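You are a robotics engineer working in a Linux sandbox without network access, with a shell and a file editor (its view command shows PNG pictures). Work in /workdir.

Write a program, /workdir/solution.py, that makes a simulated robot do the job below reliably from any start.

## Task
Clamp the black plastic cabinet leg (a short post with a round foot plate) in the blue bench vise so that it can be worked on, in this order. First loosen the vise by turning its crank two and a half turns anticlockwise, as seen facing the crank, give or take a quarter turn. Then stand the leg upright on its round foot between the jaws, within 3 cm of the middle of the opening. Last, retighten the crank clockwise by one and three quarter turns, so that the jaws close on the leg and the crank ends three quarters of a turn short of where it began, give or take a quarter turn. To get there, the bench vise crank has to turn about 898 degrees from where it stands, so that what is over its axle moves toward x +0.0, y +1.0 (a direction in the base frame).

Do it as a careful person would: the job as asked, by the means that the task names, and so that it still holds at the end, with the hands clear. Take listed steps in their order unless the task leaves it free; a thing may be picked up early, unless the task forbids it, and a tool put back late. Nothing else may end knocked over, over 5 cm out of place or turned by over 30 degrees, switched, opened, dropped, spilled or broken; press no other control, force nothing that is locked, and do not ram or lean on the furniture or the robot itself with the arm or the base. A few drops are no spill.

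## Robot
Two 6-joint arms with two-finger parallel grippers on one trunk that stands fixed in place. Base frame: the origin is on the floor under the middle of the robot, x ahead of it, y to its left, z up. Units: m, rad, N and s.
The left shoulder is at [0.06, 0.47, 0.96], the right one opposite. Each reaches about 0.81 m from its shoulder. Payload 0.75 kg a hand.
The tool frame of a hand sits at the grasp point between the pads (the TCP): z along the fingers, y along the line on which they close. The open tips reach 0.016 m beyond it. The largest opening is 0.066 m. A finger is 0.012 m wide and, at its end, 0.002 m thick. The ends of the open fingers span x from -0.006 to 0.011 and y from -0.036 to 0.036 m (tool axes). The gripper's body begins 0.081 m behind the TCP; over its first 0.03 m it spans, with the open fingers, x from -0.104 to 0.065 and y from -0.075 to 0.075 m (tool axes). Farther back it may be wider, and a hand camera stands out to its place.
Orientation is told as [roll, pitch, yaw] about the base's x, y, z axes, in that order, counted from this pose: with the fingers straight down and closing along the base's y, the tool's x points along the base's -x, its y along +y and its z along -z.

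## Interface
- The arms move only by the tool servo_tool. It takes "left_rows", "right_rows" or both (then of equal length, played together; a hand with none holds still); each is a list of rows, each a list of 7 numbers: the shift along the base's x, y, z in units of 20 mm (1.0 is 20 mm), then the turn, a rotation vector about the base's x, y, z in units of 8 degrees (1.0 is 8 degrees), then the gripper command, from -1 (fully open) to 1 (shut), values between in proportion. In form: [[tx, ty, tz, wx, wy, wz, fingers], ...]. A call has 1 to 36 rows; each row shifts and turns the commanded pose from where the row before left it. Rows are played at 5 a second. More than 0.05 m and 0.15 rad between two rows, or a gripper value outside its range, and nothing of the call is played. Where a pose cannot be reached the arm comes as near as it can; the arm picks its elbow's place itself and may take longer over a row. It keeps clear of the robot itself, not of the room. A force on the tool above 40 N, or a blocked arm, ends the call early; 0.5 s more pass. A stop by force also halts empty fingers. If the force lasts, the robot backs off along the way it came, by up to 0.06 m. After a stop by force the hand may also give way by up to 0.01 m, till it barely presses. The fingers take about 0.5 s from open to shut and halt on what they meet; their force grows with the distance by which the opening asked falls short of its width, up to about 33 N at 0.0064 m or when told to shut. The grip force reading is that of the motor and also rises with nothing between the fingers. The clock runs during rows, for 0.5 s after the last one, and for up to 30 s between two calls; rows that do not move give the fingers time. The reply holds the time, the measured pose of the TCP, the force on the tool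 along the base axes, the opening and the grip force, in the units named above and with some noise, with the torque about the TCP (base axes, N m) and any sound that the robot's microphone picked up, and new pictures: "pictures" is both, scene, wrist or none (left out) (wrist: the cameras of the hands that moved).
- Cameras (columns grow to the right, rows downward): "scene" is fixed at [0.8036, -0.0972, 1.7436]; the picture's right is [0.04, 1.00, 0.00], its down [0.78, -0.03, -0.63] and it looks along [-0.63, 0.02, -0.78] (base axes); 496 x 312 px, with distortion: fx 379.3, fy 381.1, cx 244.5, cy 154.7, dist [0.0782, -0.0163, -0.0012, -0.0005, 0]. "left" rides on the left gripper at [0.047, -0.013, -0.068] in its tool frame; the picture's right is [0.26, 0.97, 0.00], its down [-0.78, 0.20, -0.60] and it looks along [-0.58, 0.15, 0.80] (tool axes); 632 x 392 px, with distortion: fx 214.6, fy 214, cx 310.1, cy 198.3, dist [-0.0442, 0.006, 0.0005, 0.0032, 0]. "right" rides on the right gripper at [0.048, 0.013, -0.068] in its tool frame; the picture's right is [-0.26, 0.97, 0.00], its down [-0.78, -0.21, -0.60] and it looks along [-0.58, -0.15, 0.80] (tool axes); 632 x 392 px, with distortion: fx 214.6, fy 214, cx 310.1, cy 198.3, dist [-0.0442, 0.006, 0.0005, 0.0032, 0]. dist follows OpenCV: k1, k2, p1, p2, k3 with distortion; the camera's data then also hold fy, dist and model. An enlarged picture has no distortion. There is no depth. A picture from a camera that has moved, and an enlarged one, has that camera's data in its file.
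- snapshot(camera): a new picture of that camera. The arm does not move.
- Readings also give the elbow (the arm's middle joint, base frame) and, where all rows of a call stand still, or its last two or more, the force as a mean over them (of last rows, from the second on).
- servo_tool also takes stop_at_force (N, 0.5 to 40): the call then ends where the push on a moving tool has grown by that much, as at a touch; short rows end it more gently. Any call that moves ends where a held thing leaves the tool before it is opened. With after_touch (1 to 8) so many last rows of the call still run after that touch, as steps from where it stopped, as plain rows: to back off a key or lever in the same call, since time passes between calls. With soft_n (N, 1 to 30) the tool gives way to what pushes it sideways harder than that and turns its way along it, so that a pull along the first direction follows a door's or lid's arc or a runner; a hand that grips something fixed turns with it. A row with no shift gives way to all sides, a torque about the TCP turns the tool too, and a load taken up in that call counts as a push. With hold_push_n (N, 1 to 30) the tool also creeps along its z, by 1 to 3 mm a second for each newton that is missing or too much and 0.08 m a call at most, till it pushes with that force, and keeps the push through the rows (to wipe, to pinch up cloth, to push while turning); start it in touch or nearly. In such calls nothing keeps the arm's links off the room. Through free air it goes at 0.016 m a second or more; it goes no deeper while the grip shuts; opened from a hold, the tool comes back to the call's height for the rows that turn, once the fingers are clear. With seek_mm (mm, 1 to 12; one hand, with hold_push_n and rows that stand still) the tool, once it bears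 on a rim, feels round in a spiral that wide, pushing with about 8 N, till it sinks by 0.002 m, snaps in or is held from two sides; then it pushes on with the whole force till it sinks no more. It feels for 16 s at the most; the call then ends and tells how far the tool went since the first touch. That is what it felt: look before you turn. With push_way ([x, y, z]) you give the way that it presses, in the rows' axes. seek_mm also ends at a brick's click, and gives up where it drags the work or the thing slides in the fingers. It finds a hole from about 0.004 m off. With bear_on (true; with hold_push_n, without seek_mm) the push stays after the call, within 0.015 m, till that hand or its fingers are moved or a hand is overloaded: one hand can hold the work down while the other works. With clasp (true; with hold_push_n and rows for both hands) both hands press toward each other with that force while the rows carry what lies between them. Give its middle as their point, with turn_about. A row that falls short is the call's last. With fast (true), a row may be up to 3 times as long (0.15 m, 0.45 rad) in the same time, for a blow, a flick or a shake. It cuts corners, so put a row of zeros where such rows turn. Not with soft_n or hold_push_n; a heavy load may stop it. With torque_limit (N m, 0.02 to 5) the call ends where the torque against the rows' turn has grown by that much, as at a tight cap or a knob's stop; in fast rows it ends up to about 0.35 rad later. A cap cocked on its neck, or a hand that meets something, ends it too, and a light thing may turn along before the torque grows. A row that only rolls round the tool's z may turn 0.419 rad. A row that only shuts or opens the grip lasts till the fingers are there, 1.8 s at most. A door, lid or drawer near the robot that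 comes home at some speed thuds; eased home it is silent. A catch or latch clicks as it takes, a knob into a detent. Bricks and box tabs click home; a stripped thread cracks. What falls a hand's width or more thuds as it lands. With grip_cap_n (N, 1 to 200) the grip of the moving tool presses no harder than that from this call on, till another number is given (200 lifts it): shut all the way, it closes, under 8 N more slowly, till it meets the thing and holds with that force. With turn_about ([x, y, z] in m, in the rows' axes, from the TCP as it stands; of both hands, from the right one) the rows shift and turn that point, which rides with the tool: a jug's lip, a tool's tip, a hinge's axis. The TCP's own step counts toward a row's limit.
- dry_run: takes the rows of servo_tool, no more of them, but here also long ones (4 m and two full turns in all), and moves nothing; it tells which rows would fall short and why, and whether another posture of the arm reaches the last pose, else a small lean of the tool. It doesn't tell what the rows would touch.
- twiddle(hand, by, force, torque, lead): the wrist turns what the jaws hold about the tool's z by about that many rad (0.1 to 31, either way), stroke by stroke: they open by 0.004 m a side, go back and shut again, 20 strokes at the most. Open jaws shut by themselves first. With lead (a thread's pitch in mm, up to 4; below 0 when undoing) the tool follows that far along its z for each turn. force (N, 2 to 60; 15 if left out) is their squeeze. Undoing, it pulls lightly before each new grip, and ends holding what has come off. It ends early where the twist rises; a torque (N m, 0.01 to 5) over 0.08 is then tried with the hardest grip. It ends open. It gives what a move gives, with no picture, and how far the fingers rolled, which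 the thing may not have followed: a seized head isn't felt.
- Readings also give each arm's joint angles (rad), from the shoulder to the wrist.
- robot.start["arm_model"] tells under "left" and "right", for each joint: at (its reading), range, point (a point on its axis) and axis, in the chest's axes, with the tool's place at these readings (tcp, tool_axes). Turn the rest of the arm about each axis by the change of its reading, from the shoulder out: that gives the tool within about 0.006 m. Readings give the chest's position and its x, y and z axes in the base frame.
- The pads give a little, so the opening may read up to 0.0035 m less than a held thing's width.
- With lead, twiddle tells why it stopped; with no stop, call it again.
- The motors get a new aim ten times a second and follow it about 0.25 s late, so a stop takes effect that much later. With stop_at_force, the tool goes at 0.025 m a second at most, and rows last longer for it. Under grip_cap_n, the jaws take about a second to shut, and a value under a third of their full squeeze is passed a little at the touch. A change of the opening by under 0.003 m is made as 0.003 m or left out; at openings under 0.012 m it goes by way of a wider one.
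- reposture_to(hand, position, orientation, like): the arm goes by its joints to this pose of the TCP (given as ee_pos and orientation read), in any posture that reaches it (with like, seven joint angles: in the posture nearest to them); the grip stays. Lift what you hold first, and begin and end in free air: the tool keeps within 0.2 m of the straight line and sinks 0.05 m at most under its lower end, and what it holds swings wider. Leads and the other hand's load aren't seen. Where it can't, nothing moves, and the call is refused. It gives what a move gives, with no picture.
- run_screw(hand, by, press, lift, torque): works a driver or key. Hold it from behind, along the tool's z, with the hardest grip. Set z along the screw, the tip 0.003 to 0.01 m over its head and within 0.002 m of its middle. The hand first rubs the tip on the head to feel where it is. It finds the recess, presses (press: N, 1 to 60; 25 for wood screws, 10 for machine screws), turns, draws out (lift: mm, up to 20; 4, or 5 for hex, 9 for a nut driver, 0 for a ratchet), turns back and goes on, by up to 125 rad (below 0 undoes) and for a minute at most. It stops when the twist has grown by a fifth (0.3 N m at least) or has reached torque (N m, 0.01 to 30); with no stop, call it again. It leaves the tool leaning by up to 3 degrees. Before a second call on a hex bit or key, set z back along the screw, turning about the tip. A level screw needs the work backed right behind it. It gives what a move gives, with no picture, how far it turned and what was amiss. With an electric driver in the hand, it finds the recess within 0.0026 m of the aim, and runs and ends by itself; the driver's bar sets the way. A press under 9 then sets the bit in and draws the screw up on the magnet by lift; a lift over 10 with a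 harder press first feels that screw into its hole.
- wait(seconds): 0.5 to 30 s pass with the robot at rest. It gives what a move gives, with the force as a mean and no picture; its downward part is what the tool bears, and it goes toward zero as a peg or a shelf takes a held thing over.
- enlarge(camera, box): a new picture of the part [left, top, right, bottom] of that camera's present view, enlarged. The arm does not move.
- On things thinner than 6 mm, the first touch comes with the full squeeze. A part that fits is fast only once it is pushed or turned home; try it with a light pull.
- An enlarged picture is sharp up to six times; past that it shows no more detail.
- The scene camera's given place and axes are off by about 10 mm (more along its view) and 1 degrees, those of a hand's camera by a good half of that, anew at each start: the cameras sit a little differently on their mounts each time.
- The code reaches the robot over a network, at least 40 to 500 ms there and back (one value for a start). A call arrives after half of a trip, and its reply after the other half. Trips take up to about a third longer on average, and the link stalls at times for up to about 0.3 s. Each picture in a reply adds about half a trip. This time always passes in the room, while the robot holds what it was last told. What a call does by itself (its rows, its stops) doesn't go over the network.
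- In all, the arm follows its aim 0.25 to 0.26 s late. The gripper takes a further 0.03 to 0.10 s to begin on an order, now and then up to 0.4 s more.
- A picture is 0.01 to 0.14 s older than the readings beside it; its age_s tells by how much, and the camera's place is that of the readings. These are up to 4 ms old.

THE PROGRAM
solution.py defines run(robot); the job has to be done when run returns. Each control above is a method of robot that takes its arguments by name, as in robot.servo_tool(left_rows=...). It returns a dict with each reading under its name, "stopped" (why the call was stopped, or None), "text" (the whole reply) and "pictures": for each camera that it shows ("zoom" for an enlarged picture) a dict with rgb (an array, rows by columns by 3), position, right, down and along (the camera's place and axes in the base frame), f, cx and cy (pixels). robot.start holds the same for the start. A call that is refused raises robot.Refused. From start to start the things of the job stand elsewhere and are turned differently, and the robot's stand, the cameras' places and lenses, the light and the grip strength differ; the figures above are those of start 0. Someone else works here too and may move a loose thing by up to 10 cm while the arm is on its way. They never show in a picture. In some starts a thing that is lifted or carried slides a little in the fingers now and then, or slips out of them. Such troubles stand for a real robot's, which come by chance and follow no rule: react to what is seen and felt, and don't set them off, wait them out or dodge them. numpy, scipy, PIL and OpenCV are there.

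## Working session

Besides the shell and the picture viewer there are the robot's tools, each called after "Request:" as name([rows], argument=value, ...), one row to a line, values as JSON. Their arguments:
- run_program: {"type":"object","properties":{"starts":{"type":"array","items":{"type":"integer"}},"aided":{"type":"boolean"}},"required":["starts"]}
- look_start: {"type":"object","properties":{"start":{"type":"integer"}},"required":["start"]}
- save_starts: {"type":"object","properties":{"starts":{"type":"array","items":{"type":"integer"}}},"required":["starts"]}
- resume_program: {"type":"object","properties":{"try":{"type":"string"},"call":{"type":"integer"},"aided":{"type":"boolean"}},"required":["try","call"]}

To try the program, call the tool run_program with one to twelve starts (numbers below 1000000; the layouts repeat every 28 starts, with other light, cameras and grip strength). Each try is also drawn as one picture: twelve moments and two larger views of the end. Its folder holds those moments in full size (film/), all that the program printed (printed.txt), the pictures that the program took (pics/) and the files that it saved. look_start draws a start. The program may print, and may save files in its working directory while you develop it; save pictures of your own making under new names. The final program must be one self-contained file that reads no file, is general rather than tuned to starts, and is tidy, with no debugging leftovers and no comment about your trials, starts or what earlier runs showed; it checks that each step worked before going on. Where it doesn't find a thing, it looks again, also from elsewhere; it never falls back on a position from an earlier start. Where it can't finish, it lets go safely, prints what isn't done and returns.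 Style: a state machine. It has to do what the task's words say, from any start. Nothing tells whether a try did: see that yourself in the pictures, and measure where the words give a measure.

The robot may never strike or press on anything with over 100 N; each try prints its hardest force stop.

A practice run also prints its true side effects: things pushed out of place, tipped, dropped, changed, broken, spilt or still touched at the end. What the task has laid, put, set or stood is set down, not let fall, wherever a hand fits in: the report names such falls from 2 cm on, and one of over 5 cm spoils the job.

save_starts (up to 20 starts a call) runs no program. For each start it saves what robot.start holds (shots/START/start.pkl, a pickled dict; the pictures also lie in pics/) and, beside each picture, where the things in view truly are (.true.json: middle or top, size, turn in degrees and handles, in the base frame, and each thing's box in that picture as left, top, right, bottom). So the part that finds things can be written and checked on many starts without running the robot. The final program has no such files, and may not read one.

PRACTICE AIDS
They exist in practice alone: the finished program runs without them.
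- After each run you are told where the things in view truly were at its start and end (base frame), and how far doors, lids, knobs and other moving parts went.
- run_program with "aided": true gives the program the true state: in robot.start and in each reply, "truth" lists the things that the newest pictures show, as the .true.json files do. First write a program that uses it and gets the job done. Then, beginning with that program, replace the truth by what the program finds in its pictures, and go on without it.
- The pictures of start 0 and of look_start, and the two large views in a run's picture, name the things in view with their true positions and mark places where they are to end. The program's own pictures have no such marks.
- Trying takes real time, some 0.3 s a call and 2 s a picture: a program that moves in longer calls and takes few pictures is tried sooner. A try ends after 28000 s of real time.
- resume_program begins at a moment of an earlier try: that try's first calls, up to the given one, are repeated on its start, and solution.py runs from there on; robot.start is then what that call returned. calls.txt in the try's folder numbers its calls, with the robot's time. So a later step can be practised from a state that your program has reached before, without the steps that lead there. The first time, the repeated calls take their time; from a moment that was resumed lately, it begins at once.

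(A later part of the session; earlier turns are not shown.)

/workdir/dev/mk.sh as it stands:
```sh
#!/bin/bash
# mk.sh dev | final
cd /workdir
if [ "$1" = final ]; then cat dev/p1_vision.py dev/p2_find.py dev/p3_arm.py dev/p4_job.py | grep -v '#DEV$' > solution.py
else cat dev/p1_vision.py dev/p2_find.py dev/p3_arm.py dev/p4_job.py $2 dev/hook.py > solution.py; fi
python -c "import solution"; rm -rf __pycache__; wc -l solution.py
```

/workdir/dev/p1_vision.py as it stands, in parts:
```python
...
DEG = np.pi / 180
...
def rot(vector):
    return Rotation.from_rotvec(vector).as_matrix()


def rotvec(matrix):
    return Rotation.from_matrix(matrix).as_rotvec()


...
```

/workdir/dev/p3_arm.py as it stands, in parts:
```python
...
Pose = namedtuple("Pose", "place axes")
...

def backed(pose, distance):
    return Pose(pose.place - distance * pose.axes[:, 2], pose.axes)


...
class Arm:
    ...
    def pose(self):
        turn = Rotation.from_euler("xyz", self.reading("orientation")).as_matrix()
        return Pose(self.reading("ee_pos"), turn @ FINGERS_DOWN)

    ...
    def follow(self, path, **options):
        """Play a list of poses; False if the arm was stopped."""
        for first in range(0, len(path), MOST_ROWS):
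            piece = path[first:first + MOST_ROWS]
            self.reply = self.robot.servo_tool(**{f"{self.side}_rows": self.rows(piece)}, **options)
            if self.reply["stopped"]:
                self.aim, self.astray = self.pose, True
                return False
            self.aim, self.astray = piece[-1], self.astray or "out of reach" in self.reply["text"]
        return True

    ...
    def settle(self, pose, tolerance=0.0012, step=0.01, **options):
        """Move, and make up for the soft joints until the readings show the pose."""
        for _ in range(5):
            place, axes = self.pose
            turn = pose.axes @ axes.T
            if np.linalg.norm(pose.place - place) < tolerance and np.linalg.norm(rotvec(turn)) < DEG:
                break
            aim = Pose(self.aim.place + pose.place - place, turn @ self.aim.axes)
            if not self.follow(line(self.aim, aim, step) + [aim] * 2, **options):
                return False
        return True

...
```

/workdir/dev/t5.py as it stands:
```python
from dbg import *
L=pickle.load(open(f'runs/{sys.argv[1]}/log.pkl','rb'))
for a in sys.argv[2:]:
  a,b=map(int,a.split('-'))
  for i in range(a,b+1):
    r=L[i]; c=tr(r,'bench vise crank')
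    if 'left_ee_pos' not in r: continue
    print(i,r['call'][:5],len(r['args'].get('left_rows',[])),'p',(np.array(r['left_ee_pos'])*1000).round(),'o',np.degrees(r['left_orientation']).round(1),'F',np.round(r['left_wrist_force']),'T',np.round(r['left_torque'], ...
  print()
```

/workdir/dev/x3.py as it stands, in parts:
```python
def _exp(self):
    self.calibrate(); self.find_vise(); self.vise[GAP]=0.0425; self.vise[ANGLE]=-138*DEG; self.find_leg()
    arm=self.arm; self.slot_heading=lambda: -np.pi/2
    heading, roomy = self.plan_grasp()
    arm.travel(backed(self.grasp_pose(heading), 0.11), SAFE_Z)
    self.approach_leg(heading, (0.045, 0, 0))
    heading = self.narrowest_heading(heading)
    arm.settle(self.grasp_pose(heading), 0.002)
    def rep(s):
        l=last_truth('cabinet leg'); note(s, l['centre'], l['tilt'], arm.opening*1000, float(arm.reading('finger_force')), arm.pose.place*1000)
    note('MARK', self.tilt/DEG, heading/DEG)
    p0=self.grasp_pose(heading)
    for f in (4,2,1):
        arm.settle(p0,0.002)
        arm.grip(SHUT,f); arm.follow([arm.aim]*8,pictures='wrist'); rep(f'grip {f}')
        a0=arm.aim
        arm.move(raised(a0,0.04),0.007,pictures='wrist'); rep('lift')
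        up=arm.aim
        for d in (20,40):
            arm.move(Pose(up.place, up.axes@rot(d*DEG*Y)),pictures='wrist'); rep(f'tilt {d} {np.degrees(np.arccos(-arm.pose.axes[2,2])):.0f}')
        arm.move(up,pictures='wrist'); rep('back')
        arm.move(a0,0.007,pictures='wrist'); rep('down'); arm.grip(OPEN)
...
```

Request:
run_program(starts=[6], aided=true)

```text
start 6: the program ran to its end; ended at 111 s after 70 calls; force stops 0; side effects: none; picture: runs/019_start6/film.png
truly, at the start (base frame, m): bench vise crank middle [0.213, 0.222, 0.899], turned to 3378.0 degrees (shut 0.0, open 4200.0); cabinet leg middle [0.372, 0.054, 0.927], turned -15.0 degrees; bench vise throat top [0.38, 0.25, 0.94], turned -90.0 degrees; staple gun lever middle [0.392, -0.325, 1.006], turned to -0.0 degrees (shut 0.0, open 19.0); bench vise jaw middle [0.356, 0.25, 0.953], slid to 0.0563 (shut 0.0, open 0.07); staple gun middle [0.39, -0.34, 0.932], turned -98.0 degrees; brad nailer trigger middle [0.52, -0.678, 0.91], slid to -0.0 (shut 0.0, open 0.008); brad nailer middle [0.549, -0.692, 0.91], turned -90.0 degrees; stud finder switch middle [0.613, -0.365, 0.916], slid to 0.0 (shut 0.0, open 0.014); brad box middle [0.64, -0.54, 0.894], turned -100.0 degrees; stud finder middle [0.64, -0.37, 0.896], turned -100.0 degrees
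truly, at the end (base frame, m): bench vise crank middle [0.213, 0.222, 0.899], turned to 3378.0 degrees (shut 0.0, open 4200.0); cabinet leg middle [0.402, 0.031, 0.927], turned -16.0 degrees; bench vise throat top [0.38, 0.25, 0.94], turned -90.0 degrees; bench vise jaw middle [0.356, 0.25, 0.953], slid to 0.0563 (shut 0.0, open 0.07); laser measure switch middle [0.563, -0.051, 0.912], slid to 0.0 (shut 0.0, open 0.014); staple gun lever middle [0.392, -0.325, 1.006], turned to -0.0 degrees (shut 0.0, open 19.0); laser measure measure key middle [0.588, -0.075, 0.911], slid to -0.0 (shut 0.0, open 0.003); laser measure middle [0.6, -0.063, 0.894], turned -90.0 degrees; staple gun middle [0.39, -0.34, 0.932], turned -98.0 degrees; line laser middle [0.61, -0.19, 0.93], turned 90.0 degrees; line laser switch middle [0.627, -0.19, 0.986], slid to -0.0 (shut 0.0, open 0.014); brad nailer trigger middle [0.52, -0.678, 0.91], slid to -0.0 (shut 0.0, open 0.008); brad nailer middle [0.549, -0.692, 0.91], turned -90.0 degrees; carpenter pencil middle [0.769, -0.022, 0.884], turned -110.0 degrees; stud finder switch middle [0.613, -0.365, 0.916], slid to 0.0 (shut 0.0, open 0.014); brad box middle [0.64, -0.54, 0.894], turned -100.0 degrees
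truly, parts that move: bench vise crank turns from 0 (shut) to 4200 (open) degrees: 3378 at the start, 3378 to 3378 on the way, 3378 at the end; staple gun lever turns from 0 (shut) to 19 (open) degrees: -0 at the start, -0 to -0 on the way, -0 at the end; bench vise jaw slides from 0 (shut) to 70 (open) mm: 56.3 at the start, 56.3 to 56.3 on the way, 56.3 at the end; brad nailer trigger slides from 0 (shut) to 8 (open) mm: -0 at the start, -0 to -0 on the way, -0 at the end; stud finder switch slides from 0 (shut) to 14 (open) mm: 0 at the start, 0 to 0 on the way, 0 at the end; laser measure switch slides from 0 (shut) to 14 (open) mm: 0 at the start, 0 to 0 on the way, 0 at the end; laser measure measure key slides from 0 (shut) to 3 (open) mm: -0 at the start, -0 to -0 on the way, -0 at the end; line laser switch slides from 0 (shut) to 14 (open) mm: -0 at the start, -0 to -0 on the way, -0 at the end
Done: the leg is clamped upright in the vise.
```

```bash
cd /workdir; sed -n '/MARK/,$p' runs/019_start6/out.txt | cut -c1-150
```

```text
[41] MARK 20.00 -37.57
[43] grip 4 [0.372, 0.053, 0.928] 0 36.60 4.40 [368.7  46.2 964.3]
[44] lift [0.373, 0.052, 0.958] 1 36.60 4.10 [369.7  45.4 993.7]
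[45] tilt 20 2 [0.363, 0.057, 0.977] 19 36.60 3.60 [ 369.4   44.7 1009. ]
[46] !! ['left hand out of reach, approached as far as the arm can: row 2 (row 2: the arm is stretched; short by 0.001 m and 0.07 rad)']
[46] tilt 40 8 [0.358, 0.063, 0.978] 29 36.60 3.50 [ 368.8   45.3 1006.4]
[47] back [0.381, 0.049, 0.956] 9 36.60 3.90 [371.6  44.8 992.2]
[48] down [0.381, 0.05, 0.932] 11 36.60 3.80 [370.6  46.6 968.8]
[54] grip 2 [0.396, 0.037, 0.928] 0 0.00 9.60 [371.1  46.2 965.6]
[55] lift [0.396, 0.037, 0.927] 0 0.00 9.80 [373.1  45.8 996.4]
[56] tilt 20 2 [0.396, 0.037, 0.927] 0 0.00 9.40 [ 373.5   45.1 1005.6]
[57] !! ['left hand out of reach, approached as far as the arm can: row 2 (row 2: the arm is stretched; short by 0.001 m and 0.07 rad)']
[57] tilt 40 8 [0.396, 0.037, 0.927] 0 0.00 9.70 [ 372.7   45.3 1005.1]
[58] back [0.4, 0.036, 0.927] 0 0.00 9.30 [375.   44.9 990.9]
[59] down [0.402, 0.033, 0.927] 0 0.00 9.90 [376.7  42.1 990.1]
[60] !! ["left hand out of reach, approached as far as the arm can: row 1 (row 1: the arm can't take that pose from this posture; short by 0.0 m and 0
[64] grip 1 [0.402, 0.031, 0.927] 0 0.00 0.00 [372.6  47.4 964.1]
[65] lift [0.402, 0.031, 0.927] 0 0.00 0.10 [372.4  46.1 993.5]
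[66] tilt 20 2 [0.402, 0.031, 0.927] 0 0.00 0.10 [ 372.4   45.8 1004.8]
[67] !! ['left hand out of reach, approached as far as the arm can: row 2 (row 2: the arm is stretched; short by 0.001 m and 0.07 rad)']
[67] tilt 40 8 [0.402, 0.031, 0.927] 0 0.00 0.00 [ 371.5   45.4 1003.2]
[68] back [0.402, 0.031, 0.927] 0 0.00 0.00 [374.2  45.2 990.1]
[69] down [0.402, 0.031, 0.927] 0 0.00 0.00 [373.1  46.4 967.1]
```

```bash
cd /workdir; python dev/t5.py 019_start6 43-49 | cut -c1-130; python - <<'E'
import pickle
L=pickle.load(open('/workdir/runs/019_start6/log.pkl','rb'))
print(L[46]['text'][:900])
E
```

```text
43 servo 8 p [369.  46. 964.] o [  1.4 -21.1 -38.1] F [-3.  7.  0.] T [-0.1 -0.   0. ] w 36.6 (-138, array([166., 196., 871.])) [ 
44 servo 6 p [370.  45. 994.] o [  2.  -20.  -38.1] F [-3.  4. -8.] T [-0.2 -0.2 -0. ] w 36.6 (-138, array([166., 196., 871.])) [5
45 servo 3 p [ 369.   45. 1009.] o [  1.6  -1.7 -37.3] F [-16.  21. -10.] T [-0.2 -0.3  0. ] w 36.6 (-138, array([166., 196., 871.
46 servo 3 p [ 369.   45. 1006.] o [  1.8   8.1 -37.4] F [-8. 10. -2.] T [-0.1 -0.3  0.1] w 36.6 (-138, array([166., 196., 871.]))
47 servo 6 p [372.  45. 992.] o [  2.2 -30.2 -38.4] F [ 11. -16.   0.] T [0.2 0.2 0.1] w 36.6 (-138, array([166., 196., 871.])) [ 
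48 servo 6 p [371.  47. 969.] o [  1.6 -32.1 -38.1] F [ 4. -4.  4.] T [0.2 0.2 0.1] w 36.6 (-138, array([166., 196., 871.])) [ 58.
49 servo 2 p [371.  47. 968.] o [  1.7 -32.  -38.3] F [ 2. -2.  3.] T [0.2 0.2 0.2] w 65.7 (-138, array([166., 196., 871.])) [ 58.

clock: 65.1
left_ee_pos: [0.3688, 0.0453, 1.0064]
left_orientation: [0.031, 0.141, -0.653]
left_wrist_force: [-7.6, 9.6, -2.4]
left_torque: [-0.14, -0.28, 0.09]
left_gripper_width: 0.0366
left_finger_force: 3.5
left_joint angles: [0.939, 0.925, 0.0, 0.267, 0.012, 2.094, 0.288]
left_elbow: [0.2231, 0.2482, 1.0929]
left hand out of reach, approached as far as the arm can: row 2 (row 2: the arm is stretched; short by 0.001 m and 0.07 rad)
right_ee_pos: [0.3002, -0.4699, 1.1581]
right_orientation: [0.003, 0.011, -0.002]
right_wrist_force: [-0.5, -0.5, 0.1]
right_torque: [-0.06, 0.01, 0.01]
right_gripper_width: 0.066
right_finger_force: 0.0
right_joint angles: [-0.003, -0.335, 0.0, 1.583, 0.005, 1.904, -0.002]
right_elbow: [0.0181, -0.4701, 1.263]
left joints allow a turn about the tool's z of: [3.316, -2.618]
chest position: [0.0001, 0.0, 0.96]
chest axes: [[1.0, 0.0, 0.0], [0.0, 1.0, 0.0], 
```

```bash
cd /workdir; cat > dev/sub.py <<'E'
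def sub(f,a,b):
    t=open(f).read(); assert t.count(a)==1,(f,a,t.count(a)); open(f,'w').write(t.replace(a,b))
def between(f,a,b,new):
    t=open(f).read(); assert t.count(a)==1,(f,a,t.count(a)); i=t.index(a); j=t.index(b,i+1); open(f,'w').write(t[:i]+new+t[j:])
p1,p2,p3,p4=('/workdir/dev/'+n for n in ('p1_vision.py','p2_find.py','p3_arm.py','p4_job.py'))
E
cd dev; python - <<'E'
from sub import *
sub(p3,'''def backed(pose, distance):''','''def near(a, b, shift, turn):
    return np.linalg.norm(a.place - b.place) < shift and np.linalg.norm(rotvec(a.axes @ b.axes.T)) < turn


def backed(pose, distance):''')
sub(p3,'''            if self.reply["stopped"]:
                self.aim, self.astray = self.pose, True
                return False
            self.aim, self.astray = piece[-1], self.astray or "out of reach" in self.reply["text"]
''','''            self.aim, short = piece[-1], "out of reach" in self.reply["text"]
            if self.reply["stopped"] or (short and not near(self.pose, self.aim, 0.03, 6 * DEG)):
                self.aim, self.astray = self.pose, True
                return False
            self.astray |= short
''')
sub(p3,'''            place, axes = self.pose
            turn = pose.axes @ axes.T
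            if np.linalg.norm(pose.place - place) < tolerance and np.linalg.norm(rotvec(turn)) < DEG:
                break
            aim = Pose(self.aim.place + pose.place - place, turn @ self.aim.axes)
''','''            if near(self.pose, pose, tolerance, DEG):
                break
            place, axes = self.pose
            aim = Pose(self.aim.place + pose.place - place, pose.axes @ axes.T @ self.aim.axes)
''')
sub(p3,'False if the arm was stopped.','False if the arm was stopped or could not get there.')
sub('x3.py','for f in (4,2,1):','for f in (2,1):')
sub('x3.py','rot(d*DEG*Y)','rot(-d*DEG*Y)')
E
cd ..; dev/mk.sh dev dev/x3.py
```

```text
1208 solution.py
```

Request:
run_program(starts=[6], aided=true)

```text
start 6: the program ran to its end; ended at 79 s after 51 calls; force stops 0; side effects: none; picture: runs/020_start6/film.png
truly, at the start (base frame, m): bench vise crank middle [0.213, 0.222, 0.899], turned to 3378.0 degrees (shut 0.0, open 4200.0); cabinet leg middle [0.372, 0.054, 0.927], turned -15.0 degrees; bench vise throat top [0.38, 0.25, 0.94], turned -90.0 degrees; staple gun lever middle [0.392, -0.325, 1.006], turned to -0.0 degrees (shut 0.0, open 19.0); bench vise jaw middle [0.356, 0.25, 0.953], slid to 0.0563 (shut 0.0, open 0.07); staple gun middle [0.39, -0.34, 0.932], turned -98.0 degrees; brad nailer trigger middle [0.52, -0.678, 0.91], slid to -0.0 (shut 0.0, open 0.008); brad nailer middle [0.549, -0.692, 0.91], turned -90.0 degrees; stud finder switch middle [0.613, -0.365, 0.916], slid to 0.0 (shut 0.0, open 0.014); brad box middle [0.64, -0.54, 0.894], turned -100.0 degrees; stud finder middle [0.64, -0.37, 0.896], turned -100.0 degrees
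truly, at the end (base frame, m): bench vise crank middle [0.213, 0.222, 0.899], turned to 3378.0 degrees (shut 0.0, open 4200.0); cabinet leg middle [0.371, 0.054, 0.927], turned -13.0 degrees; bench vise throat top [0.38, 0.25, 0.94], turned -90.0 degrees; bench vise jaw middle [0.356, 0.25, 0.953], slid to 0.0563 (shut 0.0, open 0.07); laser measure switch middle [0.563, -0.051, 0.912], slid to 0.0 (shut 0.0, open 0.014); staple gun lever middle [0.392, -0.325, 1.006], turned to -0.0 degrees (shut 0.0, open 19.0); laser measure measure key middle [0.588, -0.075, 0.911], slid to -0.0 (shut 0.0, open 0.003); laser measure middle [0.6, -0.063, 0.894], turned -90.0 degrees; staple gun middle [0.39, -0.34, 0.932], turned -98.0 degrees; line laser middle [0.61, -0.19, 0.93], turned 90.0 degrees; line laser switch middle [0.627, -0.19, 0.986], slid to -0.0 (shut 0.0, open 0.014); brad nailer trigger middle [0.52, -0.678, 0.91], slid to -0.0 (shut 0.0, open 0.008); brad nailer middle [0.549, -0.692, 0.91], turned -90.0 degrees; stud finder switch middle [0.613, -0.365, 0.916], slid to 0.0 (shut 0.0, open 0.014); carpenter pencil middle [0.769, -0.022, 0.884], turned -110.0 degrees; brad box middle [0.64, -0.54, 0.894], turned -100.0 degrees
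truly, parts that move: bench vise crank turns from 0 (shut) to 4200 (open) degrees: 3378 at the start, 3378 to 3378 on the way, 3378 at the end; staple gun lever turns from 0 (shut) to 19 (open) degrees: -0 at the start, -0 to -0 on the way, -0 at the end; bench vise jaw slides from 0 (shut) to 70 (open) mm: 56.3 at the start, 56.3 to 56.3 on the way, 56.3 at the end; brad nailer trigger slides from 0 (shut) to 8 (open) mm: -0 at the start, -0 to -0 on the way, -0 at the end; stud finder switch slides from 0 (shut) to 14 (open) mm: 0 at the start, 0 to 0 on the way, 0 at the end; laser measure switch slides from 0 (shut) to 14 (open) mm: 0 at the start, 0 to 0 on the way, 0 at the end; laser measure measure key slides from 0 (shut) to 3 (open) mm: -0 at the start, -0 to -0 on the way, -0 at the end; line laser switch slides from 0 (shut) to 14 (open) mm: -0 at the start, -0 to -0 on the way, -0 at the end
Done: the leg is clamped upright in the vise.
```

```bash
cd /workdir; sed -n '/MARK/,$p' runs/020_start6/out.txt | cut -c1-150
```

```text
[34] MARK 20.00 -37.53
[36] grip 2 [0.373, 0.056, 0.928] 0 36.90 2.40 [369.6  49.2 963.4]
[37] lift [0.372, 0.057, 0.951] 1 36.90 3.20 [369.6  49.8 987.2]
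[38] tilt 20 39 [0.387, 0.051, 0.957] 19 36.90 2.30 [371.7  48.5 992.8]
[39] tilt 40 60 [0.403, 0.047, 0.965] 36 36.90 2.40 [372.4  48.3 994.8]
[40] back [0.37, 0.057, 0.97] 3 36.90 2.40 [ 368.2   49.4 1007.9]
[41] down [0.371, 0.056, 0.935] 3 36.90 2.70 [368.4  48.1 972.6]
[45] grip 1 [0.372, 0.057, 0.927] 0 36.60 3.30 [370.7  48.8 962.6]
[46] lift [0.37, 0.059, 0.952] 2 36.60 3.80 [369.6  49.6 986.5]
[47] tilt 20 39 [0.386, 0.053, 0.949] 18 36.60 3.60 [372.8  48.4 985.2]
[48] tilt 40 59 [0.402, 0.048, 0.958] 39 36.60 3.30 [373.7  47.9 987. ]
[49] back [0.37, 0.057, 0.965] 0 36.60 3.00 [ 368.9   48.9 1000.3]
[50] down [0.371, 0.055, 0.93] 1 36.60 3.20 [370.2  47.5 965.2]
```

```bash
cd /workdir; dev/mk.sh dev; df -h /workdir | tail -1; du -sh runs
```

```text
1184 solution.py
/dev/vda        252G  3.7G   78G   5% /
1.4G	runs
```

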